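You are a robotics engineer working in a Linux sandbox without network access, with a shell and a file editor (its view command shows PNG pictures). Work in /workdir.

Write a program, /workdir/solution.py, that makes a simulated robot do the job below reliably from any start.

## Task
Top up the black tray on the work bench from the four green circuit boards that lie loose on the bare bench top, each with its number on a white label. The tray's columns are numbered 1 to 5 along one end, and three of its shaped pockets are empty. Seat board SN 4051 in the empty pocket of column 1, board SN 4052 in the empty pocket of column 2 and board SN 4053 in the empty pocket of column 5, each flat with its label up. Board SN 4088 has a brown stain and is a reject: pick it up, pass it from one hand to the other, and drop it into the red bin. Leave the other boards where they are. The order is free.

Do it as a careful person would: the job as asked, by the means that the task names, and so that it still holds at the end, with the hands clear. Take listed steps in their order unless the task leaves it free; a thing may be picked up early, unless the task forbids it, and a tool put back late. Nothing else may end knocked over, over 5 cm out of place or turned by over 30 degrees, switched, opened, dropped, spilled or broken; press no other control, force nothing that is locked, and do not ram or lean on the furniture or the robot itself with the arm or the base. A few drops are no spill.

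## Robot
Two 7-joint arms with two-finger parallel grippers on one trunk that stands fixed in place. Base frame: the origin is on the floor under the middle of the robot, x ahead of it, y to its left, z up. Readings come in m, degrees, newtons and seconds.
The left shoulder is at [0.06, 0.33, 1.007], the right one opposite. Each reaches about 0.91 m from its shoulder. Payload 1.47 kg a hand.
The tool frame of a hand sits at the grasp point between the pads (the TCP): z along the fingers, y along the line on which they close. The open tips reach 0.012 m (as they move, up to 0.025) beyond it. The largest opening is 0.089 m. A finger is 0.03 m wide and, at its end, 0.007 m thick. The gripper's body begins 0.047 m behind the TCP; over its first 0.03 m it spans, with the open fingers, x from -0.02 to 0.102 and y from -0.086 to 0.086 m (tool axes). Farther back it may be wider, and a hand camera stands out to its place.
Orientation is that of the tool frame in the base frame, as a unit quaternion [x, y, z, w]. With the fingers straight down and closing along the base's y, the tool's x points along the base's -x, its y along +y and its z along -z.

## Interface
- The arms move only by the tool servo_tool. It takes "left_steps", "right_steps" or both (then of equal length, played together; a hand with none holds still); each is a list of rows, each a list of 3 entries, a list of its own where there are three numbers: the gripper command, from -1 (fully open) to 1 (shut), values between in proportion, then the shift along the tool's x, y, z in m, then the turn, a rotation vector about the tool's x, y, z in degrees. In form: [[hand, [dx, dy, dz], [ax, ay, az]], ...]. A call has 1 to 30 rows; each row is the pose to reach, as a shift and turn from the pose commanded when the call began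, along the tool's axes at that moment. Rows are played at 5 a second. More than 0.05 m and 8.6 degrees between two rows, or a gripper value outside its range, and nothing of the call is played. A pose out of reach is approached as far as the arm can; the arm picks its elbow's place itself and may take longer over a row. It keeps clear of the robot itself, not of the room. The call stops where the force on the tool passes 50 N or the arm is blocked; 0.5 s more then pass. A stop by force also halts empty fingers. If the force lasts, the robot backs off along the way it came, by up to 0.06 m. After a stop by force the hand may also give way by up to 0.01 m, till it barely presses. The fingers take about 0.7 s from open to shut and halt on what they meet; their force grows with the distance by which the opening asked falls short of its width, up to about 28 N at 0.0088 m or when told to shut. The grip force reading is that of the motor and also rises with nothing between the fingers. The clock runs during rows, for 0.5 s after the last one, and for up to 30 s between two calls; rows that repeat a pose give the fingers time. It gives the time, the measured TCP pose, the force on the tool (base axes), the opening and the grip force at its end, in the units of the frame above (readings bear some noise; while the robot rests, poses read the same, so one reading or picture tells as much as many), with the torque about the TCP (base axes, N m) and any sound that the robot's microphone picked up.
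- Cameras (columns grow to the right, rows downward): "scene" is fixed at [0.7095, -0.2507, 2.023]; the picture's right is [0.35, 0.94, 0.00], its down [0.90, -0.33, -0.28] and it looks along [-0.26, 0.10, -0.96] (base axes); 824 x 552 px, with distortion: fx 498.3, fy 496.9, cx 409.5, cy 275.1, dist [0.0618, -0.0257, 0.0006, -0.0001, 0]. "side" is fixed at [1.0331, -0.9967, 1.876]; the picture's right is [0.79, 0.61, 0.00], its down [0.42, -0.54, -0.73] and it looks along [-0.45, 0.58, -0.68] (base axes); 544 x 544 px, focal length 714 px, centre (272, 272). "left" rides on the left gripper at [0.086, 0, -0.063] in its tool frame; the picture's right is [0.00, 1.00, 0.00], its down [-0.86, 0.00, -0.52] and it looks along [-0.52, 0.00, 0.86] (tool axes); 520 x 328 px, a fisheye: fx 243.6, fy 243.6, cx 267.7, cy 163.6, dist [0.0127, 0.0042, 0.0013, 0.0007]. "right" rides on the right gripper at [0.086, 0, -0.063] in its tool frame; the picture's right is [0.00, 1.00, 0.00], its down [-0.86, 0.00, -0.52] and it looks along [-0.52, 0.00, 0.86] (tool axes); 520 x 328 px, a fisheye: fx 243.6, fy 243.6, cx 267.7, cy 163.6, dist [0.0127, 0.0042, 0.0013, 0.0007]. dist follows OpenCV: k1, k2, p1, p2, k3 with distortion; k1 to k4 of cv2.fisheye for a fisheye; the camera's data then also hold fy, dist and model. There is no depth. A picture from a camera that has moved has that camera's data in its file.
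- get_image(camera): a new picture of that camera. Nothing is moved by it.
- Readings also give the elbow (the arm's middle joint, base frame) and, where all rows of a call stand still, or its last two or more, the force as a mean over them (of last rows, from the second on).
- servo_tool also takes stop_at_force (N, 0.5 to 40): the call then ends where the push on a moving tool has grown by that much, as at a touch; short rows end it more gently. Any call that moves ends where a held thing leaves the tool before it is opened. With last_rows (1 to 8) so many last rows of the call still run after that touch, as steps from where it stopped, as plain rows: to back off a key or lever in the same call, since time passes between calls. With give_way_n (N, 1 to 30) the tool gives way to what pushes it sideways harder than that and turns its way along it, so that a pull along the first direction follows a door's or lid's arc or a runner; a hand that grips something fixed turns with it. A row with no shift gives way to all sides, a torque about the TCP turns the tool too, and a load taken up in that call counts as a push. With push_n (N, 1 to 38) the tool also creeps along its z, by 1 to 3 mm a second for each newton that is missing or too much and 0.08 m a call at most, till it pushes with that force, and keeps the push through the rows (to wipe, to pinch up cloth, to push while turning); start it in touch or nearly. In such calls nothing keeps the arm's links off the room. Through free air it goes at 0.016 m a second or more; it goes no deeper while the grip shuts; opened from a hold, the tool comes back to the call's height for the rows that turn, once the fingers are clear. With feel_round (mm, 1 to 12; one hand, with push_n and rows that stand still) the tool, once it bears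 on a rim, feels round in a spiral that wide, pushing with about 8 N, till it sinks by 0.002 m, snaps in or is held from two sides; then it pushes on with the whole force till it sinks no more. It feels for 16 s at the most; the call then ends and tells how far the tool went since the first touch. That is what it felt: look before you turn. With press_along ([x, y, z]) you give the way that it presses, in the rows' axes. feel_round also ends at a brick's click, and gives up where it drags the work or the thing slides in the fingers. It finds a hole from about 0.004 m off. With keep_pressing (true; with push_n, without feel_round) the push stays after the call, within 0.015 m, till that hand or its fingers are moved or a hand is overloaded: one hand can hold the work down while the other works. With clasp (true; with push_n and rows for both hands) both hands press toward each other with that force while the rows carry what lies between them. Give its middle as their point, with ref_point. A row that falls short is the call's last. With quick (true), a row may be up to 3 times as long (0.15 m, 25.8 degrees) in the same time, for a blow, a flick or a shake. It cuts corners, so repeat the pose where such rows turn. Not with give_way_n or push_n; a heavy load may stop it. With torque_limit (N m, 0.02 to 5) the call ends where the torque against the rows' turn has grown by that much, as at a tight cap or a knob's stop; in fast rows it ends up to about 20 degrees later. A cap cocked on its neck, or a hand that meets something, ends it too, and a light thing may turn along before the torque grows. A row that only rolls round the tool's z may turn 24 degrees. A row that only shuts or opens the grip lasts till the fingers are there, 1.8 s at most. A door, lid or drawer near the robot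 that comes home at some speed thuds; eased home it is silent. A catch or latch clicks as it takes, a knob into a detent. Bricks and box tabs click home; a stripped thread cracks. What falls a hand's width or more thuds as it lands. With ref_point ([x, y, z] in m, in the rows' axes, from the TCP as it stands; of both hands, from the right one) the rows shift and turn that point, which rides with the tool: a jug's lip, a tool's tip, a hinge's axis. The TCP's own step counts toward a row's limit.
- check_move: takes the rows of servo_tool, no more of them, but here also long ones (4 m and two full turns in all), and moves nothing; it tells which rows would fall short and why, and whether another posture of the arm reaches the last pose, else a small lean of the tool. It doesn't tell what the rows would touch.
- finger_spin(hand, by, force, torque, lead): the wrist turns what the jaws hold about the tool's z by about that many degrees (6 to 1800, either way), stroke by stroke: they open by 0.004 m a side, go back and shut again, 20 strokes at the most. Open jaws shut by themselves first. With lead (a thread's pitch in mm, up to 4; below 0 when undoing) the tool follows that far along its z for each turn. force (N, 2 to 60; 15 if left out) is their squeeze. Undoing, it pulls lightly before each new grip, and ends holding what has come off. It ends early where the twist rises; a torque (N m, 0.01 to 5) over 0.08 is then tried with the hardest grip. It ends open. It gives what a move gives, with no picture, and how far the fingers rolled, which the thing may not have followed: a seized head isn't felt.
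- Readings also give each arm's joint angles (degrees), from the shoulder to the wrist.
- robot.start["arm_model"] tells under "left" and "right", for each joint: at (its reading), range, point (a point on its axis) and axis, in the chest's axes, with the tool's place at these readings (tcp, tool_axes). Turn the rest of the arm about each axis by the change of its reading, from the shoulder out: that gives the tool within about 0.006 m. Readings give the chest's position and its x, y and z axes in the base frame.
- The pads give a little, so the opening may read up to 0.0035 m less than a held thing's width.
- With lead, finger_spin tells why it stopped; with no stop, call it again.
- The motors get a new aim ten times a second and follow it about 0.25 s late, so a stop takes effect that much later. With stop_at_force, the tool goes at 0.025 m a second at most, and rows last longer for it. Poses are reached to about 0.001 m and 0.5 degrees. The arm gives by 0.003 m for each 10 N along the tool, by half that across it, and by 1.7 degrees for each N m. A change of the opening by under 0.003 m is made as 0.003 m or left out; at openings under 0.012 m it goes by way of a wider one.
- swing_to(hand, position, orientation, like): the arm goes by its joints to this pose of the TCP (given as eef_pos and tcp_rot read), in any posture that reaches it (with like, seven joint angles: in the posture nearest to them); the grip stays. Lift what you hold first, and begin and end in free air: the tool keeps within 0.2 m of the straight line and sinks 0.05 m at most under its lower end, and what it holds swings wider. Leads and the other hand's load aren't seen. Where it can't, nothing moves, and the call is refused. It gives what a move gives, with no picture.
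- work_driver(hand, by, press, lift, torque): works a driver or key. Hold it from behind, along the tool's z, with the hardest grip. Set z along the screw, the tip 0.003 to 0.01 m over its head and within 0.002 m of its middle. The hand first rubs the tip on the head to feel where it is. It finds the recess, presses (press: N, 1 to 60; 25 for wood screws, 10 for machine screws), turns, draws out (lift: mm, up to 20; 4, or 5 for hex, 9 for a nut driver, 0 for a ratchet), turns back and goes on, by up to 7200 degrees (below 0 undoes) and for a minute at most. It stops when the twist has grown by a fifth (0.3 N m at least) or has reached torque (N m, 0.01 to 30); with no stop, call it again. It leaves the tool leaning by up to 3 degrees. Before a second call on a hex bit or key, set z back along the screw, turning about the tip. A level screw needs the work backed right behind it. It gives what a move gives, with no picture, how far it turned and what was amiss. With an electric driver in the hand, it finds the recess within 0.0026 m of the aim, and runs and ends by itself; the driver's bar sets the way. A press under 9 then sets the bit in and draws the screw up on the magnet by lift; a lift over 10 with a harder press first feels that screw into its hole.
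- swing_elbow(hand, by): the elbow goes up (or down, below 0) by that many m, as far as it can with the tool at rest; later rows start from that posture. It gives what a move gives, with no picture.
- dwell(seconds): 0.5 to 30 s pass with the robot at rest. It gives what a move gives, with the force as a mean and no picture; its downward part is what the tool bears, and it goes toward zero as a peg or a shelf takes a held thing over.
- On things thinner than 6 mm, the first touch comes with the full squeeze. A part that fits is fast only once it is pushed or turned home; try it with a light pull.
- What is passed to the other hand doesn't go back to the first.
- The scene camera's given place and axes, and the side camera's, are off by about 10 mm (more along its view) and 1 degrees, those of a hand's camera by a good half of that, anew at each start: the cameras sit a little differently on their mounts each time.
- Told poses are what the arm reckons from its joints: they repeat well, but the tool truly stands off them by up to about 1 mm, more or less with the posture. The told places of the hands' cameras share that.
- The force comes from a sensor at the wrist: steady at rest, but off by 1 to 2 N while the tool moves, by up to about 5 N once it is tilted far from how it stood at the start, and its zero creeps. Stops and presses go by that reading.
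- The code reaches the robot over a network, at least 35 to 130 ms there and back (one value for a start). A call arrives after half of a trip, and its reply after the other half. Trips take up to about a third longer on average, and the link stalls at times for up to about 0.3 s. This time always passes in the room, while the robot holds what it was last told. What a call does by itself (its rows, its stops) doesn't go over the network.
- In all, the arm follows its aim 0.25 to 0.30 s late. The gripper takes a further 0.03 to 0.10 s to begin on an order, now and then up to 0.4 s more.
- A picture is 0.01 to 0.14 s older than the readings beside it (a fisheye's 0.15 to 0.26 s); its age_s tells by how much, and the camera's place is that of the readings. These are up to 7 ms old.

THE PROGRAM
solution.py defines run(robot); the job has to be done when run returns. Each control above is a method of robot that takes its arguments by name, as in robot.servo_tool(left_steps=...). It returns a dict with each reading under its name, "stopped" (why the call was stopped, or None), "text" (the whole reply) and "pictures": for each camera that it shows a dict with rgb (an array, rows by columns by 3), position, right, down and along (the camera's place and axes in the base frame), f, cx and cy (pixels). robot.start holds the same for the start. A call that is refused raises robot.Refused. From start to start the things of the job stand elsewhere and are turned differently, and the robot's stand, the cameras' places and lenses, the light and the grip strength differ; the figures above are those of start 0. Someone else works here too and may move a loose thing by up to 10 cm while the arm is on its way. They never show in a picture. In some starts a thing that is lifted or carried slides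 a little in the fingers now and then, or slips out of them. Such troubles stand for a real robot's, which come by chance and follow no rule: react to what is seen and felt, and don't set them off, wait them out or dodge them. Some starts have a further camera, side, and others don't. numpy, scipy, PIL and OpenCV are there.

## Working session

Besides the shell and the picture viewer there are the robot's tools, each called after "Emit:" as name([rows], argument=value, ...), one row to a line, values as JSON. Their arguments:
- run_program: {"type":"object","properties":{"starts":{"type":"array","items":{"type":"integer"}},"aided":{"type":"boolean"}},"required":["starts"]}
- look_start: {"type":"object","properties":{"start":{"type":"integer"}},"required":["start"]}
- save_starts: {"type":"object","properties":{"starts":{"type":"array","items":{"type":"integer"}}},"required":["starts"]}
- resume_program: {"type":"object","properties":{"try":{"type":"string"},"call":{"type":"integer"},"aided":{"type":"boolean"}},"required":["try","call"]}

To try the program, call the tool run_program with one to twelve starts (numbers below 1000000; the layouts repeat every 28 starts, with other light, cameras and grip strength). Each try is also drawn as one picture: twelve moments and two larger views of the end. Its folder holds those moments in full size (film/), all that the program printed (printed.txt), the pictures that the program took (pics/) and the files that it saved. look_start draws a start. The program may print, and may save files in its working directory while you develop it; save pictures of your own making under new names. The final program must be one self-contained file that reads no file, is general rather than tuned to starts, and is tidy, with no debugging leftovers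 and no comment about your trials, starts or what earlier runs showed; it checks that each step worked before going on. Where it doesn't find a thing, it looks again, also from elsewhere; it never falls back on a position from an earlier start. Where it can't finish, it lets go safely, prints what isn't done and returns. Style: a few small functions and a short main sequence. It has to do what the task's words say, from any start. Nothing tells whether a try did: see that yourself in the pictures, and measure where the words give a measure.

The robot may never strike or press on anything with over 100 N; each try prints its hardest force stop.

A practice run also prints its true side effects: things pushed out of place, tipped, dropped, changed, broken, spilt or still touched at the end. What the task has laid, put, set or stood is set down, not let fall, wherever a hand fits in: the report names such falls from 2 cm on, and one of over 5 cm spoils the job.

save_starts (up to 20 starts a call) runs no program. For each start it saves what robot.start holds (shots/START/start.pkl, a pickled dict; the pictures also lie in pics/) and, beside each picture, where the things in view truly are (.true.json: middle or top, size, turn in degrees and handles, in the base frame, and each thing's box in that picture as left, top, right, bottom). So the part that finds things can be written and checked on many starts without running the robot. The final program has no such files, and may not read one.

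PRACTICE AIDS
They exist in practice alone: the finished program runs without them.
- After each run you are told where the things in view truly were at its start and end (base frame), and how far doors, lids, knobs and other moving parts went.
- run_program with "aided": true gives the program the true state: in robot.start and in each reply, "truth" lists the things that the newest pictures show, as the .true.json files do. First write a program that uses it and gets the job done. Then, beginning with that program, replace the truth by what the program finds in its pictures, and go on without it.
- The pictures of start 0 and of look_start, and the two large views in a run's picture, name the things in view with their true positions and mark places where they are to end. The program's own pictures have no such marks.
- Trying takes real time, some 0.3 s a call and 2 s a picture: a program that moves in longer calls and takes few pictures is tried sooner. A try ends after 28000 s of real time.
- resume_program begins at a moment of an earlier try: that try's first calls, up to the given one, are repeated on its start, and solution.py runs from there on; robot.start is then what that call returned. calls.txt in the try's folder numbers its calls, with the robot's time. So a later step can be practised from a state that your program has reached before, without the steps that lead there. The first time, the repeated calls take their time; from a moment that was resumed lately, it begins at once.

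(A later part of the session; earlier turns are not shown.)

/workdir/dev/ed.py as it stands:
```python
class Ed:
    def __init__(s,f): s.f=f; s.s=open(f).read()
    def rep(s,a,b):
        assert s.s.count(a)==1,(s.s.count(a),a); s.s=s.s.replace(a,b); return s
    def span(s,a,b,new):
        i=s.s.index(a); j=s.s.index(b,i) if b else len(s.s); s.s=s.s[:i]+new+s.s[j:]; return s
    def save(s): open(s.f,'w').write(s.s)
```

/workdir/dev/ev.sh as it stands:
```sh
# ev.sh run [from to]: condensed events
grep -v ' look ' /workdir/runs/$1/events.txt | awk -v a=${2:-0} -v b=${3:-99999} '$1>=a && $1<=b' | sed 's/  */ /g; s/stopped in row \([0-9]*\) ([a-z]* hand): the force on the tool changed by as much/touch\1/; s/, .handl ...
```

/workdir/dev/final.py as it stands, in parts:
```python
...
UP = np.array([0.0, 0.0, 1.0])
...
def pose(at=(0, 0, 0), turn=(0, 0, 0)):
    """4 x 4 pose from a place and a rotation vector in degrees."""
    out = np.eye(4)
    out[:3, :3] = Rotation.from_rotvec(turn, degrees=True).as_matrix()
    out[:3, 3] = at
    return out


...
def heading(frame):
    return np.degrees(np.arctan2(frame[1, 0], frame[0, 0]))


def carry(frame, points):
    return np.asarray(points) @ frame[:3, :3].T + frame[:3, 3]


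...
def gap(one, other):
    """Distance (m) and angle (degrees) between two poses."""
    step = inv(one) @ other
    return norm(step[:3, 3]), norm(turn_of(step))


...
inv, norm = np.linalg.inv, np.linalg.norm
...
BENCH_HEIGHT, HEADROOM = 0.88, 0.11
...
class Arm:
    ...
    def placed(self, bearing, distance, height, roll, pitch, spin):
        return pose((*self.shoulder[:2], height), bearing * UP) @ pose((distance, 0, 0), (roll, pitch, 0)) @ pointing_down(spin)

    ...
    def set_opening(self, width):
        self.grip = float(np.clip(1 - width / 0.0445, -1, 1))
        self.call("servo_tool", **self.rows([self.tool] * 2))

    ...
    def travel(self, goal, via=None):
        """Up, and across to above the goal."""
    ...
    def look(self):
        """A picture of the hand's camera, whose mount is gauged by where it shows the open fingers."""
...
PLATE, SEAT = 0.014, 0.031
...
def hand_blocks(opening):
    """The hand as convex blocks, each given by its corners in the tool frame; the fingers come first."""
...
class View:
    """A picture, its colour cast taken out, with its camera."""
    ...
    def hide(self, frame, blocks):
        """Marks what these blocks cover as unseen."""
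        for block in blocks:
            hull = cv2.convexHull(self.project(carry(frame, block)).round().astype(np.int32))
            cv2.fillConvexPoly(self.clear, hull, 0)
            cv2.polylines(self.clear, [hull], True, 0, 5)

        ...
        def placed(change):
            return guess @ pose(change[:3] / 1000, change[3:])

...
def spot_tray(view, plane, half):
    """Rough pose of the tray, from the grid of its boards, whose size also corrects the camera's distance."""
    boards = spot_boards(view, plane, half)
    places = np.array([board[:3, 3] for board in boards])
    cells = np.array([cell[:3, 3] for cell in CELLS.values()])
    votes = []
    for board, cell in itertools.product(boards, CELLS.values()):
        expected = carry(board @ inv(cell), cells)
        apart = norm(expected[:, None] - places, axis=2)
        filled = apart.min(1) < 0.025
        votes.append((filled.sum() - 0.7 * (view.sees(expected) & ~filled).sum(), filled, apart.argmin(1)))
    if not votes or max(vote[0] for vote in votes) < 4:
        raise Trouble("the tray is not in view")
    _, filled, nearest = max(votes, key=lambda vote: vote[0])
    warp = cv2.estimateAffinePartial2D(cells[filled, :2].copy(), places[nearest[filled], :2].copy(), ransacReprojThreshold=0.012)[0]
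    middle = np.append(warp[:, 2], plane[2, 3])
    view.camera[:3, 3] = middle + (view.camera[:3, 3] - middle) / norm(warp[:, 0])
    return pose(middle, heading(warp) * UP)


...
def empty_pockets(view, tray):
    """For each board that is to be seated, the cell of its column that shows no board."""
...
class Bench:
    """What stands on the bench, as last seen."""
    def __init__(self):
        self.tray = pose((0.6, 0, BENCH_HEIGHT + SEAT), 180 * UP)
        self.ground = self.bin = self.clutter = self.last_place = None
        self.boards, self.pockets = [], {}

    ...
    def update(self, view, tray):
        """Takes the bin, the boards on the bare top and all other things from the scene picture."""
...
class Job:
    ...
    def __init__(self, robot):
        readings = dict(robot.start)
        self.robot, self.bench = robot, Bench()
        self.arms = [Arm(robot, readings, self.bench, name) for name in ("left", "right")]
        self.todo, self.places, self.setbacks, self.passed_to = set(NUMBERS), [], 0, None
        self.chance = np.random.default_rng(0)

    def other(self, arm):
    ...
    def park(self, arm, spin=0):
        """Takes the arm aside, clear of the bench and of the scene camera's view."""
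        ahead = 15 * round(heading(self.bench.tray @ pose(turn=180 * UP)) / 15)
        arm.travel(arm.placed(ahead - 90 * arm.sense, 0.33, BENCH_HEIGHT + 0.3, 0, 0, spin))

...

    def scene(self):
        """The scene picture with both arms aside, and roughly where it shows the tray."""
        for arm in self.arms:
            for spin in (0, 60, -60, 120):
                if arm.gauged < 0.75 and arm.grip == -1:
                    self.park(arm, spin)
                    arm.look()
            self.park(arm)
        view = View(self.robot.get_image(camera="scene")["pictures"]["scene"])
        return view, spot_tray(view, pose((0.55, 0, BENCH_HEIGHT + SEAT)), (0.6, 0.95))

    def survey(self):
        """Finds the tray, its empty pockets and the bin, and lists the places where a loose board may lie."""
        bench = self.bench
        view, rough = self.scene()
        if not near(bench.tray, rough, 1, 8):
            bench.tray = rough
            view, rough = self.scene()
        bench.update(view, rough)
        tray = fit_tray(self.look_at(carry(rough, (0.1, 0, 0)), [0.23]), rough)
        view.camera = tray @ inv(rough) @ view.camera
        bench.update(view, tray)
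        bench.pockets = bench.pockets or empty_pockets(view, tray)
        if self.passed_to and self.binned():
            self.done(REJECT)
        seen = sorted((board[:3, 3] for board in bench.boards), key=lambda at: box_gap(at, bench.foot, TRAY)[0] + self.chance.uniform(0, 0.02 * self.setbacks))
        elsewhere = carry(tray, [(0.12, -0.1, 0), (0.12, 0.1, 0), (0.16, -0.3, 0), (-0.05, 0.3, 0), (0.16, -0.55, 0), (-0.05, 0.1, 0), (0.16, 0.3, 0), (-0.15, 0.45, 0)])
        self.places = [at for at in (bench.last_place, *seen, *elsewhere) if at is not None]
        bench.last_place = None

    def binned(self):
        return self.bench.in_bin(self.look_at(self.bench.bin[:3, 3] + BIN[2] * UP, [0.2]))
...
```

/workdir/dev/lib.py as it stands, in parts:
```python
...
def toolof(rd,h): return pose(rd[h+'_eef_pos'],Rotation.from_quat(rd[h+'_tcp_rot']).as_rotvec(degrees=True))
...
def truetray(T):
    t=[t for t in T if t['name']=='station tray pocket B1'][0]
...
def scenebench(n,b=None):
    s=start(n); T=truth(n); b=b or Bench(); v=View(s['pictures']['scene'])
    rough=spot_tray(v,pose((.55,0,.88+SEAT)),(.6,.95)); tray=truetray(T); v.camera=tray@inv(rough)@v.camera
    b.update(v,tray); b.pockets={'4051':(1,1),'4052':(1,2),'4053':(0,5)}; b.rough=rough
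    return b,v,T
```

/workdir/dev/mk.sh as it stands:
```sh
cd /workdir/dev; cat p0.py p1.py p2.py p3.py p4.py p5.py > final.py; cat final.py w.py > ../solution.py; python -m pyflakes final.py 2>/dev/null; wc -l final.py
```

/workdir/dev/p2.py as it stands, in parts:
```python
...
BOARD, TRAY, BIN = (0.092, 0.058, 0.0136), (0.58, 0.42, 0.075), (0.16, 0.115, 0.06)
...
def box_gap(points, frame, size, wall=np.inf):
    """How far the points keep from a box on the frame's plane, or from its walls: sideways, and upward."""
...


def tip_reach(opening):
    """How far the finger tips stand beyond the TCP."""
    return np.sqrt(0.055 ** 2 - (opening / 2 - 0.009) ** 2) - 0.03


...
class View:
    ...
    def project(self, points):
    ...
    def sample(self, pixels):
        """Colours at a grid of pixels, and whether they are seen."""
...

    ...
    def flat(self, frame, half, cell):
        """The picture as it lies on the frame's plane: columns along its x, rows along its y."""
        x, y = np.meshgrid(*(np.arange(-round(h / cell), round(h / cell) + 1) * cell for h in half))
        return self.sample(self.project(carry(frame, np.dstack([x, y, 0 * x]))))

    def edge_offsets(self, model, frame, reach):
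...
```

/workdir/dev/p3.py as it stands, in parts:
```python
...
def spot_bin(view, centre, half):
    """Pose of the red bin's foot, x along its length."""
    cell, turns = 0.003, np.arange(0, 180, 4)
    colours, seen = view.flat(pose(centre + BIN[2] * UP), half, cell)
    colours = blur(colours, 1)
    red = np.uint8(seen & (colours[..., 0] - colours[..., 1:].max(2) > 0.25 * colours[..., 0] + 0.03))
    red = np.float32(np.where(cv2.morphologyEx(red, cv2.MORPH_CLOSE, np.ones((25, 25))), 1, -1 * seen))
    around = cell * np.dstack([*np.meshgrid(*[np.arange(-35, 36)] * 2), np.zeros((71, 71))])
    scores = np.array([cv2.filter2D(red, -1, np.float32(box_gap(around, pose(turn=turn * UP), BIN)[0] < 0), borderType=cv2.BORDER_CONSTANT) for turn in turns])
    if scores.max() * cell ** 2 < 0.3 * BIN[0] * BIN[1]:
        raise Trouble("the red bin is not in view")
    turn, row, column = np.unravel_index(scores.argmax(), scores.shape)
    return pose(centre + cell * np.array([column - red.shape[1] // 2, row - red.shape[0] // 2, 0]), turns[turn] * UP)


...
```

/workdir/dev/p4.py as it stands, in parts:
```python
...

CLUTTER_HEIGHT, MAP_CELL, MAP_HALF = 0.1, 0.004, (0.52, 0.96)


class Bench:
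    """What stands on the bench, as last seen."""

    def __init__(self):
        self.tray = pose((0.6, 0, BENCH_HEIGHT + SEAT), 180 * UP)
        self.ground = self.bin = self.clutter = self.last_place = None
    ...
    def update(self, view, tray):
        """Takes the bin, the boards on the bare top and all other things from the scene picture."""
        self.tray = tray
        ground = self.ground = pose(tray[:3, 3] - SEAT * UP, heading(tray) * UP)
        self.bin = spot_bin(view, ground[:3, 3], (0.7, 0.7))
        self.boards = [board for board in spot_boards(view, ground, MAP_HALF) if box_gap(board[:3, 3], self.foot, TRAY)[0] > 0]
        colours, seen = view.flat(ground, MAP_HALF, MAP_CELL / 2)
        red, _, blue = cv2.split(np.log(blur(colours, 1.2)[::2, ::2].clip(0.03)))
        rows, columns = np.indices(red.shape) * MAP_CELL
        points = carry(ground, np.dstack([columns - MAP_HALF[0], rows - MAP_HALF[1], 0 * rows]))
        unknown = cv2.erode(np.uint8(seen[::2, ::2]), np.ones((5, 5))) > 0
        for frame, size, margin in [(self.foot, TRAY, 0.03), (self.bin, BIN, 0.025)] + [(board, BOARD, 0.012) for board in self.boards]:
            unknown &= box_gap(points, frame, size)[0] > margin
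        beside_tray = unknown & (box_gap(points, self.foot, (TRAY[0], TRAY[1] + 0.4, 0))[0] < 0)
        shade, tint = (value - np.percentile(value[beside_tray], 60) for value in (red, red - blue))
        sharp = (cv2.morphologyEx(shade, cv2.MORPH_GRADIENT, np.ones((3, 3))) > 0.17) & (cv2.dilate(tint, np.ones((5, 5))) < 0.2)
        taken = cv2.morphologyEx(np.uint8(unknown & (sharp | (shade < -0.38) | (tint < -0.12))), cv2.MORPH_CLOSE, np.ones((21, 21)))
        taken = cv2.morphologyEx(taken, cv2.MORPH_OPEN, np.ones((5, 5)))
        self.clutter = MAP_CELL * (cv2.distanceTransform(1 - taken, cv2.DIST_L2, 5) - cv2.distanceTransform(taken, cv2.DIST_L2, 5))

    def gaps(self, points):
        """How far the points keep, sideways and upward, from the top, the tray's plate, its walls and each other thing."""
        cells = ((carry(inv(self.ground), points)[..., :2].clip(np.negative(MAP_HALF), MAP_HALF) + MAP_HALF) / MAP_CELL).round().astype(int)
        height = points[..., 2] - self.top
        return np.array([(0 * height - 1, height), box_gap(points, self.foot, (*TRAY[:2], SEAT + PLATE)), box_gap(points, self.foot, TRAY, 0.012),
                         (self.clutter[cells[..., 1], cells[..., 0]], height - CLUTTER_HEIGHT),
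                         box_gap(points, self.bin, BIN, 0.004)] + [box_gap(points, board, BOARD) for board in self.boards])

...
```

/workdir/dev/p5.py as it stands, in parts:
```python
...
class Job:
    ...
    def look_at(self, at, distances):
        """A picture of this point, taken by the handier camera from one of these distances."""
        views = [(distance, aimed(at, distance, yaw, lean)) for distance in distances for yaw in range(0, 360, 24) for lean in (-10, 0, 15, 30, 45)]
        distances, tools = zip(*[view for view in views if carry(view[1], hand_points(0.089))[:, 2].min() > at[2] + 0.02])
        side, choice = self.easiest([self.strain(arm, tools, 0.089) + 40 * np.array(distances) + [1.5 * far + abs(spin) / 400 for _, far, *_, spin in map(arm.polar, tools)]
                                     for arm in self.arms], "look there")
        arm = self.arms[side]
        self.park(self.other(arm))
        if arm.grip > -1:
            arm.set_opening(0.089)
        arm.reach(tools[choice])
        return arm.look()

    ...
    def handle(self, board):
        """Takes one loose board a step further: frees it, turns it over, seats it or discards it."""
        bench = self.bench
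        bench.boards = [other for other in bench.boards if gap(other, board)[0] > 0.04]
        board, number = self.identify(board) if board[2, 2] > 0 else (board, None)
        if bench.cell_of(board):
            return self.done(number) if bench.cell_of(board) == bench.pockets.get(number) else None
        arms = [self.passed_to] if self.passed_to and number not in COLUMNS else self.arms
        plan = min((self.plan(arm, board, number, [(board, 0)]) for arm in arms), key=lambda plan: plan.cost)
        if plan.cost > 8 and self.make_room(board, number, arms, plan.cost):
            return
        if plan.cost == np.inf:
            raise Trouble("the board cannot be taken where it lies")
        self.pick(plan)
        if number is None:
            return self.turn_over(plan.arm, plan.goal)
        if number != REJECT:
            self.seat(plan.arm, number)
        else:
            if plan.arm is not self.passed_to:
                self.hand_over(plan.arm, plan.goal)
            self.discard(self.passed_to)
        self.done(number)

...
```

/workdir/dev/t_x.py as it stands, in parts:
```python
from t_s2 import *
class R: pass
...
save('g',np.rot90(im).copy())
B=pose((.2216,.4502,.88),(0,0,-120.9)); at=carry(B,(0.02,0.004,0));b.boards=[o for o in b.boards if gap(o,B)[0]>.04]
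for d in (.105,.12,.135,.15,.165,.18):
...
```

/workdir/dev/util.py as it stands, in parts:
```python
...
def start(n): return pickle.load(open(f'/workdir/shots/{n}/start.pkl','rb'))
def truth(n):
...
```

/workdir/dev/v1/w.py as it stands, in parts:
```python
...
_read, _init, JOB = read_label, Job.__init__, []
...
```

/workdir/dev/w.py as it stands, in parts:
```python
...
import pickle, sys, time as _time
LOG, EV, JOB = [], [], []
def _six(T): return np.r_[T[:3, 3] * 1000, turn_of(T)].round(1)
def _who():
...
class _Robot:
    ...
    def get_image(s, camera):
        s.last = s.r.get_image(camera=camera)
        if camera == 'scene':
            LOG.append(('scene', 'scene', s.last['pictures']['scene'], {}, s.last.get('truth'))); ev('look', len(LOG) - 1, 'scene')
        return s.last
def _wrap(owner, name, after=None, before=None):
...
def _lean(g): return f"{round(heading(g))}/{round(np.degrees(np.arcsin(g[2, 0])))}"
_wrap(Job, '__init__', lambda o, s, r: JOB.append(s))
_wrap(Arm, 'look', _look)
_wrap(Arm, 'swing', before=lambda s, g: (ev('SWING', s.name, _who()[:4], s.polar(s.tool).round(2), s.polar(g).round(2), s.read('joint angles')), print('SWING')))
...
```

View /workdir/dev/v/g.png

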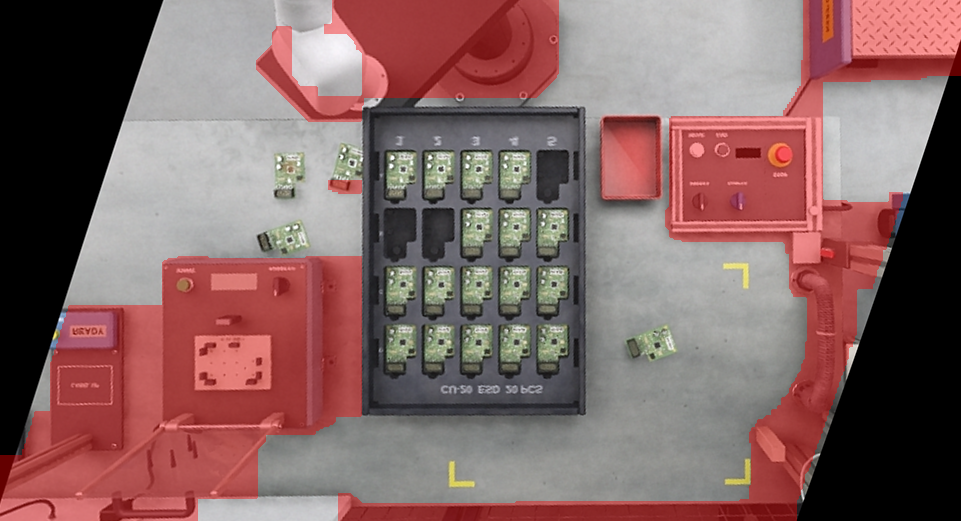

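```bash
cd /workdir/dev && cat > e1.py <<'E'
from ed import Ed
e=Ed('p4.py')
e.rep('''CLUTTER_HEIGHT, MAP_CELL, MAP_HALF = 0.1, 0.004, (0.52, 0.96)
''','''CLUTTER_HEIGHT, MAP_CELL, MAP_HALF = 0.1, 0.004, (0.52, 0.96)


def clearance(taken):
    """For each cell of a map, how far it lies from the taken ones, specks aside; negative inside them."""
    taken = cv2.morphologyEx(np.uint8(taken), cv2.MORPH_OPEN, np.ones((5, 5)))
    return MAP_CELL * (cv2.distanceTransform(1 - taken, cv2.DIST_L2, 5) - cv2.distanceTransform(taken, cv2.DIST_L2, 5))
''')
e.rep('''        rows, columns = np.indices(red.shape) * MAP_CELL
        points = carry(ground, np.dstack([columns - MAP_HALF[0], rows - MAP_HALF[1], 0 * rows]))
''','''        points = carry(ground, grid_points(MAP_HALF, MAP_CELL))
''')
e.span('''        taken = cv2.morphologyEx(np.uint8(unknown''','''    def gaps''','''        taken = unknown & (sharp | (shade < -0.38) | (tint < -0.12))
        self.clutter = clearance(cv2.morphologyEx(np.uint8(taken), cv2.MORPH_CLOSE, np.ones((21, 21))))

    def single_out(self, board):
        """Stops counting this board among the things that are in the way."""
        self.boards = [other for other in self.boards if gap(other, board)[0] > 0.04]
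        beside = box_gap(carry(self.ground, grid_points(MAP_HALF, MAP_CELL)), board, BOARD)[0]
        self.clutter = clearance((self.clutter < 0) & (beside > 0.004))

''')
e.save()
e=Ed('p2.py')
e.rep('''        x, y = np.meshgrid(*(np.arange(-round(h / cell), round(h / cell) + 1) * cell for h in half))
        return self.sample(self.project(carry(frame, np.dstack([x, y, 0 * x]))))
''','''        return self.sample(self.project(carry(frame, grid_points(half, cell))))
''')
e.rep('''def tip_reach(opening):''','''def grid_points(half, cell):
    """Points of a grid on the plane z = 0, this far to each side of the origin."""
    x, y = np.meshgrid(*(np.arange(-round(h / cell), round(h / cell) + 1) * cell for h in half))
    return np.dstack([x, y, 0 * x])


def tip_reach(opening):''')
e.save()
e=Ed('p3.py')
e.rep('''cell * np.dstack([*np.meshgrid(*[np.arange(-35, 36)] * 2), np.zeros((71, 71))])''','''grid_points((0.105, 0.105), cell)''')
e.save()
e=Ed('p5.py')
e.rep('''        bench.boards = [other for other in bench.boards if gap(other, board)[0] > 0.04]
''','''        bench.single_out(board)
''')
e.rep('''+ 40 * np.array(distances) +''','''+ (10 * np.array(distances)) ** 4 +''')
e.save()
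E
python e1.py; sh mk.sh; sed -i 's/b.boards=\[o for o in b.boards if gap(o,B)\[0\]>.04\]/b.single_out(B)/' t_x.py; python t_x.py; grep -n ' 55[0-9]\.' ../runs/015_start104/calls.txt | tail -3; tail -2 ../runs/015_start104/calls.txt
```

```text
1151 final.py
0.105 [1.1 1.1 1.3 2.3]
0.12 [0.6 0.8 0.9 0.9]
0.135 [0.3 0.5 0.6 0.7]
0.15 [0.2 0.3 0.4 0.5]
0.165 [0.1 0.2 0.2 0.2]
0.18 [0.  0.  0.1 0.1]
282:282 555.3 s check_move
283:283 558.7 s servo_tool
284:284 558.8 s get_image
513 1113.1 s check_move
514 1116.5 s servo_tool
```

Emit:
resume_program(try="015_start104", call=283)

```text
start 104: the program ran to its end; ended at 1111 s after 222 calls; force stops 0; side effects: none; picture: runs/017_start104/film.png
truly, at the start (base frame, m): circuit board middle [0.147, 0.544, 0.887], turned -47.0 degrees; rework bin middle [0.607, 0.044, 0.91], turned -135.0 degrees; circuit board middle [0.23, 0.644, 0.887], turned 26.0 degrees; station tray pocket B1 top [0.392, 0.461, 0.911], turned -45.0 degrees; circuit board middle [0.165, 0.421, 0.887], turned -24.0 degrees; station tray pocket B2 top [0.444, 0.409, 0.911], turned -45.0 degrees; circuit board middle [0.899, 0.279, 0.887], turned 25.0 degrees; station tray pocket A5 top [0.522, 0.174, 0.911], turned -45.0 degrees; black far button middle [0.724, -0.096, 0.904], slid to -0.0 (shut 0.0, open 0.004); red stop button middle [0.813, -0.17, 0.918], slid to 0.0 (shut 0.0, open 0.007); circuit board middle [0.365, 0.329, 0.918], turned -45.0 degrees; white near button middle [0.689, -0.061, 0.904], slid to -0.0 (shut 0.0, open 0.004); circuit board middle [0.313, 0.381, 0.918], turned -45.0 degrees; circuit board middle [0.418, 0.278, 0.918], turned -45.0 degrees; circuit board middle [0.47, 0.227, 0.918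], turned -45.0 degrees; circuit board middle [0.497, 0.357, 0.918], turned -44.0 degrees
truly, at the end (base frame, m): circuit board middle [0.584, 0.03, 0.891], turned -31.0 degrees; rework bin middle [0.606, 0.044, 0.91], turned -135.0 degrees; circuit board middle [0.393, 0.46, 0.918], turned -45.0 degrees; station tray pocket B1 top [0.392, 0.461, 0.911], turned -45.0 degrees; circuit board middle [0.444, 0.408, 0.918], turned -45.0 degrees; station tray pocket B2 top [0.444, 0.409, 0.911], turned -45.0 degrees; circuit board middle [1.0, 0.271, 0.887], turned 31.0 degrees; station tray pocket A5 top [0.522, 0.174, 0.911], turned -45.0 degrees
truly, parts that move: black far button slides from 0 (shut) to 4 (open) mm: -0 at the start, -0 to -0 on the way, -0 at the end; red stop button slides from 0 (shut) to 7 (open) mm: 0 at the start, 0 to 0 on the way, 0 at the end; white near button slides from 0 (shut) to 4 (open) mm: -0 at the start, -0 to -0 on the way, -0 at the end; tester power switch turns from 0 (shut) to 90 (open) degrees: 0 at the start, 0 to 0 on the way, 0 at the end; green start button slides from 0 (shut) to 4 (open) mm: -0 at the start, -0 to -0 on the way, -0 at the end; clamp switch turns from 0 (shut) to 90 (open) degrees: 0 at the start, 0 to 0 on the way, 0 at the end; drive switch turns from 0 (shut) to 90 (open) degrees: 0 at the start, 0 to 0 on the way, 0 at the end; tester lid turns from 0 (shut) to 100 (open) degrees: 100 at the start, 100 to 100 on the way, 100 at the end
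Setback: column 1 does not show one empty pocket
Setback: column 1 does not show one empty pocket
Setback: column 1 does not show one empty pocket
Setback: column 1 does not show one empty pocket
Setback: column 1 does not show one empty pocket
Setback: column 1 does not show one empty pocket
Setback: column 1 does not show one empty pocket
Setback: column 1 does not show one empty pocket
Setback: column 1 does not show one empty pocket
Setback: column 1 does not show one empty pocket
Setback: column 1 does not show one empty pocket
Setback: column 1 does not show one empty pocket
Setback: column 1 does not show one empty pocket
Setback: column 1 does not show one empty pocket
Setback: column 1 does not show one empty pocket
Setback: column 1 does not show one empty pocket
Setback: column 1 does not show one empty pocket
Setback: column 1 does not show one empty pocket
Setback: column 1 does not show one empty pocket
Setback: column 1 does not show one empty pocket
TIME {'4053', '4088', '4052', '4051'}
```

```bash
cd /workdir/dev && cat > e1.py <<'E'
from ed import Ed
e=Ed('w.py')
e.rep('''_wrap(Job, '__init__', lambda o, s, r: JOB.append(s))
''','''def _init(o, s, r):
    JOB.append(s)
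    if r.start['time_s'] > 5: s.bench.pockets = {'4051': (1, 1), '4052': (1, 2), '4053': (0, 5)}; s.todo = {'4053'}
_wrap(Job, '__init__', _init)
''')
e.rep("> 1100:","> 1100 + 400 * (self.robot.start['time_s'] < 5):")
e.save()
E
python e1.py; sh mk.sh
```

```text
1151 final.py
```

Emit:
resume_program(try="015_start104", call=283)

```text
start 104: the program ran to its end; ended at 1132 s after 241 calls; force stops 0; side effects: none; picture: runs/018_start104/film.png
truly, at the start (base frame, m): circuit board middle [0.147, 0.544, 0.887], turned -47.0 degrees; rework bin middle [0.607, 0.044, 0.91], turned -135.0 degrees; circuit board middle [0.23, 0.644, 0.887], turned 26.0 degrees; station tray pocket B1 top [0.392, 0.461, 0.911], turned -45.0 degrees; circuit board middle [0.165, 0.421, 0.887], turned -24.0 degrees; station tray pocket B2 top [0.444, 0.409, 0.911], turned -45.0 degrees; circuit board middle [0.899, 0.279, 0.887], turned 25.0 degrees; station tray pocket A5 top [0.522, 0.174, 0.911], turned -45.0 degrees; black far button middle [0.724, -0.096, 0.904], slid to -0.0 (shut 0.0, open 0.004); red stop button middle [0.813, -0.17, 0.918], slid to 0.0 (shut 0.0, open 0.007); circuit board middle [0.365, 0.329, 0.918], turned -45.0 degrees; white near button middle [0.689, -0.061, 0.904], slid to -0.0 (shut 0.0, open 0.004); circuit board middle [0.313, 0.381, 0.918], turned -45.0 degrees; circuit board middle [0.418, 0.278, 0.918], turned -45.0 degrees; circuit board middle [0.47, 0.227, 0.918], turned -45.0 degrees; circuit board middle [0.497, 0.357, 0.918], turned -44.0 degrees
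truly, at the end (base frame, m): circuit board middle [0.584, 0.03, 0.891], turned -31.0 degrees; rework bin middle [0.606, 0.044, 0.91], turned -135.0 degrees; circuit board middle [0.393, 0.46, 0.918], turned -45.0 degrees; station tray pocket B1 top [0.392, 0.461, 0.911], turned -45.0 degrees; circuit board middle [0.444, 0.408, 0.918], turned -45.0 degrees; station tray pocket B2 top [0.444, 0.409, 0.911], turned -45.0 degrees; circuit board middle [1.0, 0.271, 0.887], turned 31.0 degrees; station tray pocket A5 top [0.522, 0.174, 0.911], turned -45.0 degrees
truly, parts that move: black far button slides from 0 (shut) to 4 (open) mm: -0 at the start, -0 to -0 on the way, -0 at the end; red stop button slides from 0 (shut) to 7 (open) mm: 0 at the start, 0 to 0 on the way, 0 at the end; white near button slides from 0 (shut) to 4 (open) mm: -0 at the start, -0 to -0 on the way, -0 at the end; green start button slides from 0 (shut) to 4 (open) mm: -0 at the start, -0 to -0 on the way, -0 at the end; tester power switch turns from 0 (shut) to 90 (open) degrees: 0 at the start, 0 to 0 on the way, 0 at the end; test probes slides from 0 (shut) to 3 (open) mm: -0 at the start, -0 to -0 on the way, -0 at the end; tester lid turns from 0 (shut) to 100 (open) degrees: 100 at the start, 100 to 100 on the way, 100 at the end; drive switch turns from 0 (shut) to 90 (open) degrees: 0 at the start, 0 to 0 on the way, 0 at the end
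Setback: the board cannot be taken where it lies
Setback: the board cannot be taken where it lies
Setback: the board cannot be taken where it lies
Setback: the board cannot be taken where it lies
Setback: the board cannot be taken where it lies
Setback: the board cannot be taken where it lies
Setback: the board cannot be taken where it lies
Setback: the board cannot be taken where it lies
TIME {'4053'}
```

```bash
cd /workdir && sh dev/ev.sh 018_start104 | cut -c1-200 | grep -v 'survey' | head -40
```

```text
 593.1 ELBOW left 1.1058 1.2079 [-122.4 54.8 139.3 136. -40.1 78.1 31.4] time_s: 593.1 left_eef_pos: [0.4139, 0.353, 1.0575] left_tcp_rot: [0.991, -0.001
 602.4 loose [571. 10. 911.] [ 583.2 30.8 885.6 -0.3 -2.2 -120.4]
 612.7 loose [996. 270. 911.] [999.1 271.3 881.9 -0.7 -1.2 -59.4]
 619.0 ELBOW left 1.0771 1.0831 [-164.9 -66.8 144.4 29.4 33.9 43.7 -2.3] time_s: 619.0 left_eef_pos: [0.9174, 0.2557, 1.0187] left_tcp_rot: [0.924, -0.00
 623.9 read [0.09 0.06 0. 1.16]
 623.9 IDENT 4053 [999.5 271.2 880.9 -0.7 -0.9 -59.5]
 623.9 SLIDE [999.5 271.2 880.9 -0.7 -0.9 -59.5] [954.5 271.2 880.9 0. 0. -59.5]
 623.9 slid False
 623.9 TROUBLE the board cannot be taken where it lies ['handle', 'step', 'attempt', '<module>']
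 656.1 ELBOW left 1.108 1.209 [-122.4 54.6 139.4 135.7 -39.7 78.1 31.2] time_s: 656.1 left_eef_pos: [0.4145, 0.3525, 1.0598] left_tcp_rot: [0.991, -0.00
 665.6 loose [573. 11. 910.] [ 583.8 29.7 883.9 -1.4 1.3 -120.5]
 675.4 loose [997. 272. 910.] [999.4 271.2 881. -0.6 -1.7 -59.4]
 681.6 ELBOW left 1.0741 1.0858 [-170. -64.8 165.3 29.5 10.2 41.6 4.1] time_s: 681.6 left_eef_pos: [0.9179, 0.2527, 1.0208] left_tcp_rot: [0.924, -0.00
 686.6 read [0.07 0.04 0. 1.11]
 686.6 IDENT 4053 [999.5 271.3 881. -0.6 -0.9 -59.4]
 686.6 SLIDE [999.5 271.3 881. -0.6 -0.9 -59.4] [954.5 271.3 880. 0. 0. -59.4]
 686.6 slid False
 686.6 TROUBLE the board cannot be taken where it lies ['handle', 'step', 'attempt', '<module>']
 729.7 loose [573. 12. 910.] [ 583.8 30.1 884.2 -1. -2.1 -120.6]
 741.2 ELBOW left 1.0989 1.1539 [-167. -50.6 164.4 55.9 12.8 30.3 -0.8] time_s: 741.2 left_eef_pos: [0.8931, 0.2718, 1.016] left_tcp_rot: [0.925, -0.002
 743.6 loose [996. 273. 910.] [998.9 271.4 882.8 -0.8 -0.8 -59.5]
 749.9 ELBOW left 1.0868 1.0868 [-164.4 -65.9 145. 31.5 33.5 42.5 -2.3] time_s: 749.9 left_eef_pos: [0.9172, 0.2568, 1.018] left_tcp_rot: [0.923, 0.003,
 754.7 read [0.07 0. 0. 1.03]
 754.7 IDENT 4053 [999.4 271.3 880.9 -0.9 -1. -59.5]
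 754.7 SLIDE [999.4 271.3 880.9 -0.9 -1. -59.5] [954.4 271.3 879.7 0. 0. -59.5]
 754.7 slid False
 754.7 TROUBLE the board cannot be taken where it lies ['handle', 'step', 'attempt', '<module>']
 796.9 loose [574. 12. 911.] [ 583.8 29.7 884.8 -1.3 -1.7 -120.7]
 808.0 ELBOW left 1.1119 1.1492 [-163.6 -52. 157.7 54.5 20.4 31. -3.8] time_s: 808.0 left_eef_pos: [0.8955, 0.2715, 1.0198] left_tcp_rot: [0.923, 0.0, 
 810.6 loose [999. 271. 911.] [998.7 271.1 881.1 -0.8 -0.9 -59.4]
 816.7 ELBOW left 1.085 1.0909 [-168.2 -64. 159.4 31.9 17.7 41.1 1.1] time_s: 816.7 left_eef_pos: [0.9167, 0.2554, 1.0171] left_tcp_rot: [0.925, -0.00
 821.5 read [0.11 0.11 0. 1.16]
 821.5 IDENT 4053 [999.2 271.5 880.8 -0.5 -0.9 -59.4]
 821.5 SLIDE [999.2 271.5 880.8 -0.5 -0.9 -59.4] [954.2 271.5 880.6 0. 0. -59.4]
 821.5 slid False
 821.5 TROUBLE the board cannot be taken where it lies ['handle', 'step', 'attempt', '<module>']
 872.3 loose [573. 12. 910.] [ 585.3 28.4 885.1 -1. -1.1 -120.8]
 893.0 ELBOW left 1.08 1.154 [ -6.9 50.9 21. 55.3 -30.6 32.3 19.4] time_s: 893.0 left_eef_pos: [0.8928, 0.2717, 1.0228] left_tcp_rot: [0.923, -0.00
 895.8 loose [997. 272. 910.] [999. 271.2 881. -0.7 -1.1 -59.4]
 901.8 ELBOW left 1.089 1.089 [ -0.1 64.4 19.9 30.9 -28.4 42.4 14.6] time_s: 901.8 left_eef_pos: [0.9169, 0.2557, 1.0173] left_tcp_rot: [0.925, -0.00
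```

```bash
cd /workdir/dev && cat > t_x.py <<'E'
from lib import *
for n in range(28):
    s=start(n); T=truth(n); tray=truetray(T); out=[]
    for cam in ('side','left','right'):
        if cam not in s['pictures']: out.append('-'.ljust(30)); continue
        v=View(s['pictures'][cam])
        if cam!='side': v.hide(toolof(s,cam),hand_blocks(.0888)[:4])
        try:
            rough=spot_tray(v,pose((.55,0,.88+SEAT)),(.6,.95)); e=gap(rough,tray); v.camera=tray@inv(rough)@v.camera
            b=Bench(); o=f'{e[0]*1000:.0f}mm {e[1]:.0f}d'
            b.update(v,tray); tb=[t for t in T if t['name']=='rework bin'][0]; o+=f" bin {norm(b.bin[:2,3]-tb['centre'][:2])*1000:.0f} nb {len(b.boards)}"
            o+=' P'+str(int(empty_pockets(v,tray)=={'4051':(1,1),'4052':(1,2),'4053':(0,5)}))
        except Trouble as t: o=(o if 'tray is not' not in str(t) else '')+' '+str(t)[:12]
        except Exception as t: o='EXC '+repr(t)[:25]
        out.append(o.ljust(30))
    print(n,' | '.join(out),round(s['left_eef_pos'][2],2),round(s['right_eef_pos'][2],2))
E
python t_x.py
```

```text
0 15mm 0d bin 12 nb 4 P1         | 4mm 1d bin 24 nb 8 P1          | 10mm 0d bin 10 nb 4 P1         1.22 1.16
1 248mm 1d bin 221 nb 4 column 5 doe | 3mm 0d bin 10 nb 6 P1          | 4mm 1d bin 10 nb 4 column 1 doe 1.21 1.2
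2 20mm 0d bin 4 nb 7 P1          | 6mm 1d bin 28 nb 10 P1         | 21mm 0d bin 5 nb 3 column 1 doe 1.23 1.15
3 143mm 0d bin 146 nb 7 column 1 doe | 14mm 0d bin 52 nb 7 P1         | 7mm 1d bin 11 nb 6 P1          1.22 1.22
4 22mm 1d bin 24 nb 6 column 1 doe | 13mm 0d bin 21 nb 7 P1         | 3mm 0d bin 31 nb 5 column 1 doe 1.23 1.19
5 22mm 1d bin 5 nb 6 P1          | 5mm 1d bin 27 nb 7 P1          | 4mm 1d bin 6 nb 7 P1           1.23 1.24
6 15mm 0d bin 8 nb 5 P1          | 8mm 0d bin 21 nb 9 P1          | 6mm 0d bin 7 nb 5 P1           1.22 1.23
7 21mm 0d bin 12 nb 7 P1         | 10mm 1d bin 68 nb 6 P1         | 7mm 0d bin 11 nb 4 P1          1.22 1.22
8 20mm 0d bin 9 nb 4 P1          | 15mm 0d bin 36 nb 8 P1         | 5mm 0d bin 50 nb 5 P1          1.21 1.24
9 21mm 0d bin 6 nb 5 P1          | 9mm 1d bin 21 nb 6 column 2 doe | 17mm 0d bin 17 nb 5 P1         1.17 1.22
10 12mm 1d bin 7 nb 4 P1          | 12mm 0d bin 16 nb 8 P1         | 4mm 1d bin 10 nb 5 P1          1.23 1.2
11 27mm 0d bin 14 nb 3 P1         | 23mm 1d bin 52 nb 5 P1         | 13mm 1d bin 54 nb 5 column 1 doe 1.23 1.26
12 20mm 1d bin 8 nb 6 P1          | 8mm 0d bin 12 nb 6 column 2 doe | 3mm 0d bin 18 nb 4 P1          1.15 1.21
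13 4mm 1d bin 5 nb 5 P1           | 15mm 0d bin 27 nb 8 P1         | 3mm 1d bin 10 nb 3 column 2 doe 1.24 1.17
14 12mm 0d bin 10 nb 4 P1         | 25mm 0d bin 65 nb 6 P1         | 7mm 0d bin 16 nb 4 P1          1.21 1.2
15 9mm 0d bin 2 nb 6 P1           | 6mm 0d bin 13 nb 8 P1          | 19mm 0d bin 14 nb 3 P1         1.25 1.16
16 13mm 0d bin 13 nb 3 P1         | 22mm 1d bin 32 nb 6 P1         | 10mm 0d bin 34 nb 4 column 1 doe 1.19 1.16
17 16mm 1d bin 1 nb 3 P1          | 9mm 0d bin 41 nb 6 P1          | 5mm 0d bin 14 nb 6 P1          1.22 1.22
18 5mm 0d bin 8 nb 5 P1           | 8mm 1d bin 24 nb 7 column 2 doe | 1mm 0d bin 16 nb 4 P1          1.16 1.17
19 6mm 1d bin 12 nb 5 P1          | 9mm 0d the red bin             | 6mm 1d bin 28 nb 5 P1          1.16 1.18
20 8mm 0d bin 8 nb 2 P1           | 6mm 1d bin 11 nb 10 P1         | 37mm 1d bin 31 nb 1 column 1 doe 1.24 1.23
21 8mm 0d bin 9 nb 4 P1           | 17mm 0d bin 41 nb 8 P1         | 16mm 0d bin 34 nb 5 column 2 doe 1.25 1.17
22 15mm 0d bin 1 nb 6 P1          | 13mm 1d bin 15 nb 8 P1         | 10mm 0d bin 8 nb 5 P1          1.22 1.26
23 11mm 0d bin 7 nb 1 P1          | 15mm 0d bin 53 nb 6 column 2 doe | 21mm 0d bin 35 nb 2 column 1 doe 1.17 1.2
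24 14mm 0d bin 11 nb 6 P1         | 15mm 0d bin 47 nb 9 P1         | 17mm 1d bin 12 nb 2 P1         1.22 1.21
25 20mm 0d bin 22 nb 4 P1         | 7mm 0d bin 71 nb 4 P1          | 24mm 0d bin 26 nb 6 column 1 doe 1.2 1.25
26 19mm 0d bin 10 nb 5 P1         | 11mm 0d bin 22 nb 8 column 2 doe | 9mm 0d bin 5 nb 5 P1           1.21 1.22
27 15mm 1d bin 12 nb 4 P1         | 6mm 0d bin 12 nb 6 P1          | 6mm 0d bin 13 nb 2 P1          1.2 1.17
```

```bash
cd /workdir/dev && cat > e1.py <<'E'
from ed import Ed
e=Ed('p4.py')
e.rep('''        self.tray = pose((0.6, 0, BENCH_HEIGHT + SEAT), 180 * UP)
        self.ground = self.bin''','''        self.tray = self.ground = self.bin''')
e.save()
e=Ed('p5.py')
e.rep('''        self.chance = np.random.default_rng(0)
''','''        self.ahead, self.failed_surveys, self.chance = 0, 0, np.random.default_rng(0)
''')
e.rep('''        ahead = 15 * round(heading(self.bench.tray @ pose(turn=180 * UP)) / 15)
        arm.travel(arm.placed(ahead - 90''','''        arm.travel(arm.placed(self.ahead - 90''')
e.span('''    def scene(self):''','''        bench.update(view, rough)''','''    def overview(self, eye):
        """A picture of the whole bench, by this arm's camera or else the scene camera, and roughly where it shows the tray."""
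        for arm in self.arms:
            for spin in (0, 60, -60, 120):
                if arm.gauged < 0.75 and arm.grip == -1:
                    self.park(arm, spin)
                    arm.look()
            self.park(arm)
        if eye:
            eye.set_opening(0.089)
            eye.travel(eye.placed(self.ahead + 35 * eye.sense, 0.37, BENCH_HEIGHT + 0.35, 0, 0, 180 - 35 * eye.sense))
        view = eye.look() if eye else View(self.robot.get_image(camera="scene")["pictures"]["scene"])
        return view, spot_tray(view, pose((0.55, 0, BENCH_HEIGHT + SEAT)), (0.6, 0.95))

    def survey(self):
        """Finds the tray, its empty pockets and the bin, and lists the places where a loose board may lie."""
        bench, eye = self.bench, (None, None, *self.arms)[self.failed_surveys % 4]
        self.failed_surveys += 1
        view, rough = self.overview(eye)
        ahead = heading(rough @ pose(turn=180 * UP))
        if abs(ahead - self.ahead) > 8:
            self.ahead = ahead
            view, rough = self.overview(eye)
''')
e.rep('''        bench.last_place = None

    def binned''','''        bench.last_place, self.failed_surveys = None, 0

    def binned''')
e.save()
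e=Ed('w.py')
e.rep('''        if camera == 'scene':
''','''        if camera == 'scene':
            if BLIND: s.last['pictures']['scene']['rgb'] = np.random.randint(90, 100, s.last['pictures']['scene']['rgb'].shape).astype(np.uint8)
''')
e.rep("LOG, EV, JOB = [], [], []","LOG, EV, JOB = [], [], []\nBLIND = True")
e.save()
E
python e1.py; sh mk.sh; awk '{l=length($0); if(l>160)a++; else if(l>140)b++; else if(l>120)c++} END{print a,b,c}' final.py
```

```text
1154 final.py
2 11 37
```

Emit:
run_program(starts=[169,188])

```text
start 169: the program ran to its end; ended at 1508 s after 727 calls; force stops 0; side effects: none; picture: runs/019_start169/film.png
truly, at the start (base frame, m): circuit board middle [0.404, 0.585, 0.887], turned -14.0 degrees; rework bin middle [0.443, -0.363, 0.91], turned 91.0 degrees; circuit board middle [0.585, 0.224, 0.887], turned -157.0 degrees; station tray pocket B1 top [0.631, 0.087, 0.911], turned -90.0 degrees; circuit board middle [0.615, 0.356, 0.887], turned -34.0 degrees; station tray pocket B2 top [0.631, 0.013, 0.911], turned -90.0 degrees; circuit board middle [0.74, -0.466, 0.887], turned -95.0 degrees; station tray pocket A5 top [0.519, -0.207, 0.911], turned -90.0 degrees; circuit board middle [0.519, -0.133, 0.918], turned -90.0 degrees; circuit board middle [0.519, -0.06, 0.918], turned -91.0 degrees; circuit board middle [0.519, 0.014, 0.918], turned -91.0 degrees; circuit board middle [0.631, -0.133, 0.918], turned -90.0 degrees; circuit board middle [0.631, -0.207, 0.918], turned -89.0 degrees; circuit board middle [0.519, 0.087, 0.918], turned -90.0 degrees; circuit board middle [0.631, -0.061, 0.918], turned -90.0 degrees; station tray middle [0.681, -0.06, 0.917], turned -90.0 degrees
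truly, at the end (base frame, m): circuit board middle [0.404, 0.585, 0.887], turned -14.0 degrees; rework bin middle [0.443, -0.363, 0.91], turned 91.0 degrees; circuit board middle [0.632, 0.103, 0.918], turned -91.0 degrees; station tray pocket B1 top [0.632, 0.102, 0.911], turned -90.0 degrees; circuit board middle [0.615, 0.356, 0.887], turned -34.0 degrees; station tray pocket B2 top [0.631, 0.029, 0.911], turned -90.0 degrees; circuit board middle [0.517, -0.192, 0.918], turned -90.0 degrees; station tray pocket A5 top [0.518, -0.191, 0.911], turned -90.0 degrees
truly, parts that move: green start button slides from 0 (shut) to 4 (open) mm: -0 at the start, -0 to -0 on the way, -0 at the end; white near button slides from 0 (shut) to 4 (open) mm: -0 at the start, -0 to -0 on the way, -0 at the end; black far button slides from 0 (shut) to 4 (open) mm: -0 at the start, -0 to -0 on the way, -0 at the end; drive switch turns from 0 (shut) to 90 (open) degrees: 0 at the start, 0 to 0 on the way, 0 at the end; clamp switch turns from 0 (shut) to 90 (open) degrees: 0 at the start, 0 to 0 on the way, 0 at the end; red stop button slides from 0 (shut) to 7 (open) mm: 0 at the start, 0 to 0 on the way, 0 at the end; tester power switch turns from 0 (shut) to 90 (open) degrees: 0 at the start, 0 to 0 on the way, 0 at the end; test probes slides from 0 (shut) to 3 (open) mm: -0 at the start, -0 to -0 on the way, -0 at the end
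Setback: the tray is not in view
Setback: the tray is not in view
SWING
Setback: it found no way there; nothing moved
Setback: row 1 steps farther than a row can; nothing moved
Setback: row 1 steps farther than a row can; nothing moved
Setback: row 1 steps farther than a row can; nothing moved
Setback: the tray is not in view
Setback: the tray is not in view
done 4051 269
Setback: something is in the left hand's way
Setback: the tray is not in view
Setback: the tray is not in view
Setback: something is in the left hand's way
Setback: the tray is not in view
Setback: the tray is not in view
Setback: something is in the left hand's way
Setback: the tray is not in view
Setback: the tray is not in view
WRONG NUMBER? 4053 [-0.68958988 -0.86634859 -0.85846312  0.14843889]
done 4053 586
Setback: something is in the left hand's way
Setback: the tray is not in view
Setback: the tray is not in view
Setback: something is in the left hand's way
Setback: the tray is not in view
Setback: the tray is not in view
Setback: something is in the left hand's way
Setback: the tray is not in view
Setback: the tray is not in view
Setback: something is in the left hand's way
Setback: the tray is not in view
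Setback: the tray is not in view
Setback: something is in the left hand's way
Setback: the tray is not in view
Setback: the tray is not in view
Setback: something is in the left hand's way
Setback: the tray is not in view
Setback: the tray is not in view
Setback: something is in the left hand's way
Setback: the tray is not in view
Setback: the tray is not in view
Setback: something is in the left hand's way
Setback: the tray is not in view
Setback: the tray is not in view
Setback: there is no way to look there
Setback: the tray is not in view
Setback: the tray is not in view
Setback: something is in the left hand's way
Setback: the tray is not in view
Setback: the tray is not in view
Setback: something is in the left hand's way
Setback: the tray is not in view
Setback: the tray is not in view
Not done: board SN 4052
Not done: board SN 4088

start 188: the program ran to its end; ended at 1242 s after 588 calls; force stops 0; side effects: none; picture: runs/019_start188/film.png
truly, at the start (base frame, m): circuit board middle [0.147, 0.544, 0.887], turned -47.0 degrees; rework bin middle [0.607, 0.044, 0.91], turned -135.0 degrees; circuit board middle [0.23, 0.644, 0.887], turned 26.0 degrees; station tray pocket B1 top [0.392, 0.461, 0.911], turned -45.0 degrees; circuit board middle [0.165, 0.421, 0.887], turned -24.0 degrees; station tray pocket B2 top [0.444, 0.409, 0.911], turned -45.0 degrees; circuit board middle [0.899, 0.279, 0.887], turned 25.0 degrees; station tray pocket A5 top [0.522, 0.174, 0.911], turned -45.0 degrees; circuit board middle [0.365, 0.329, 0.918], turned -45.0 degrees; circuit board middle [0.313, 0.381, 0.918], turned -45.0 degrees; circuit board middle [0.418, 0.278, 0.918], turned -45.0 degrees; circuit board middle [0.47, 0.227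, 0.918], turned -45.0 degrees; circuit board middle [0.497, 0.357, 0.918], turned -45.0 degrees; white near button middle [0.689, -0.061, 0.904], slid to -0.0 (shut 0.0, open 0.004); black far button middle [0.724, -0.096, 0.904], slid to -0.0 (shut 0.0, open 0.004); circuit board middle [0.549, 0.306, 0.918], turned -45.0 degrees
truly, at the end (base frame, m): circuit board middle [0.588, 0.028, 0.891], turned -46.0 degrees; rework bin middle [0.606, 0.043, 0.91], turned -135.0 degrees; circuit board middle [0.392, 0.461, 0.918], turned -45.0 degrees; station tray pocket B1 top [0.392, 0.461, 0.911], turned -45.0 degrees; circuit board middle [0.165, 0.421, 0.887], turned -24.0 degrees; station tray pocket B2 top [0.444, 0.409, 0.911], turned -45.0 degrees; circuit board middle [0.899, 0.279, 0.887], turned 25.0 degrees; station tray pocket A5 top [0.522, 0.174, 0.911], turned -45.0 degrees
truly, parts that move: white near button slides from 0 (shut) to 4 (open) mm: -0 at the start, -0 to -0 on the way, -0 at the end; black far button slides from 0 (shut) to 4 (open) mm: -0 at the start, -0 to -0 on the way, -0 at the end; tester power switch turns from 0 (shut) to 90 (open) degrees: 0 at the start, 0 to 0 on the way, 0 at the end; green start button slides from 0 (shut) to 4 (open) mm: -0 at the start, -0 to -0 on the way, -0 at the end; red stop button slides from 0 (shut) to 7 (open) mm: 0 at the start, 0 to 0 on the way, 0 at the end; test probes slides from 0 (shut) to 3 (open) mm: -0 at the start, -0 to -0 on the way, -0 at the end; tester lid turns from 0 (shut) to 100 (open) degrees: 100 at the start, 100 to 100 on the way, 100 at the end; drive switch turns from 0 (shut) to 90 (open) degrees: 0 at the start, 0 to 0 on the way, 0 at the end
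Setback: the tray is not in view
Setback: the tray is not in view
Setback: the label cannot be read
Setback: the tray is not in view
Setback: the tray is not in view
Setback: the label cannot be read
Setback: the tray is not in view
Setback: the tray is not in view
done 4051 291
done 4088 418
Setback: the label cannot be read
Setback: the tray is not in view
Setback: the tray is not in view
Setback: the label cannot be read
Setback: the tray is not in view
Setback: the tray is not in view
Setback: the board cannot be taken where it lies
Setback: the tray is not in view
Setback: the tray is not in view
Setback: the label cannot be read
Setback: the tray is not in view
Setback: the tray is not in view
Setback: the label cannot be read
Setback: the tray is not in view
Setback: the tray is not in view
Setback: the label cannot be read
Setback: the tray is not in view
Setback: the tray is not in view
Setback: the board cannot be taken where it lies
Setback: the tray is not in view
Setback: the tray is not in view
Setback: the label cannot be read
Setback: the tray is not in view
Setback: the tray is not in view
Setback: the label cannot be read
Setback: the tray is not in view
Setback: the tray is not in view
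Setback: there is no way to look there
Setback: the tray is not in view
Setback: the tray is not in view
Setback: there is no way to look there
Setback: the tray is not in view
Setback: the tray is not in view
Setback: there is no way to look there
Setback: the tray is not in view
Setback: the tray is not in view
Setback: there is no way to look there
Setback: the tray is not in view
Setback: the tray is not in view
Not done: board SN 4052
Not done: board SN 4053
```

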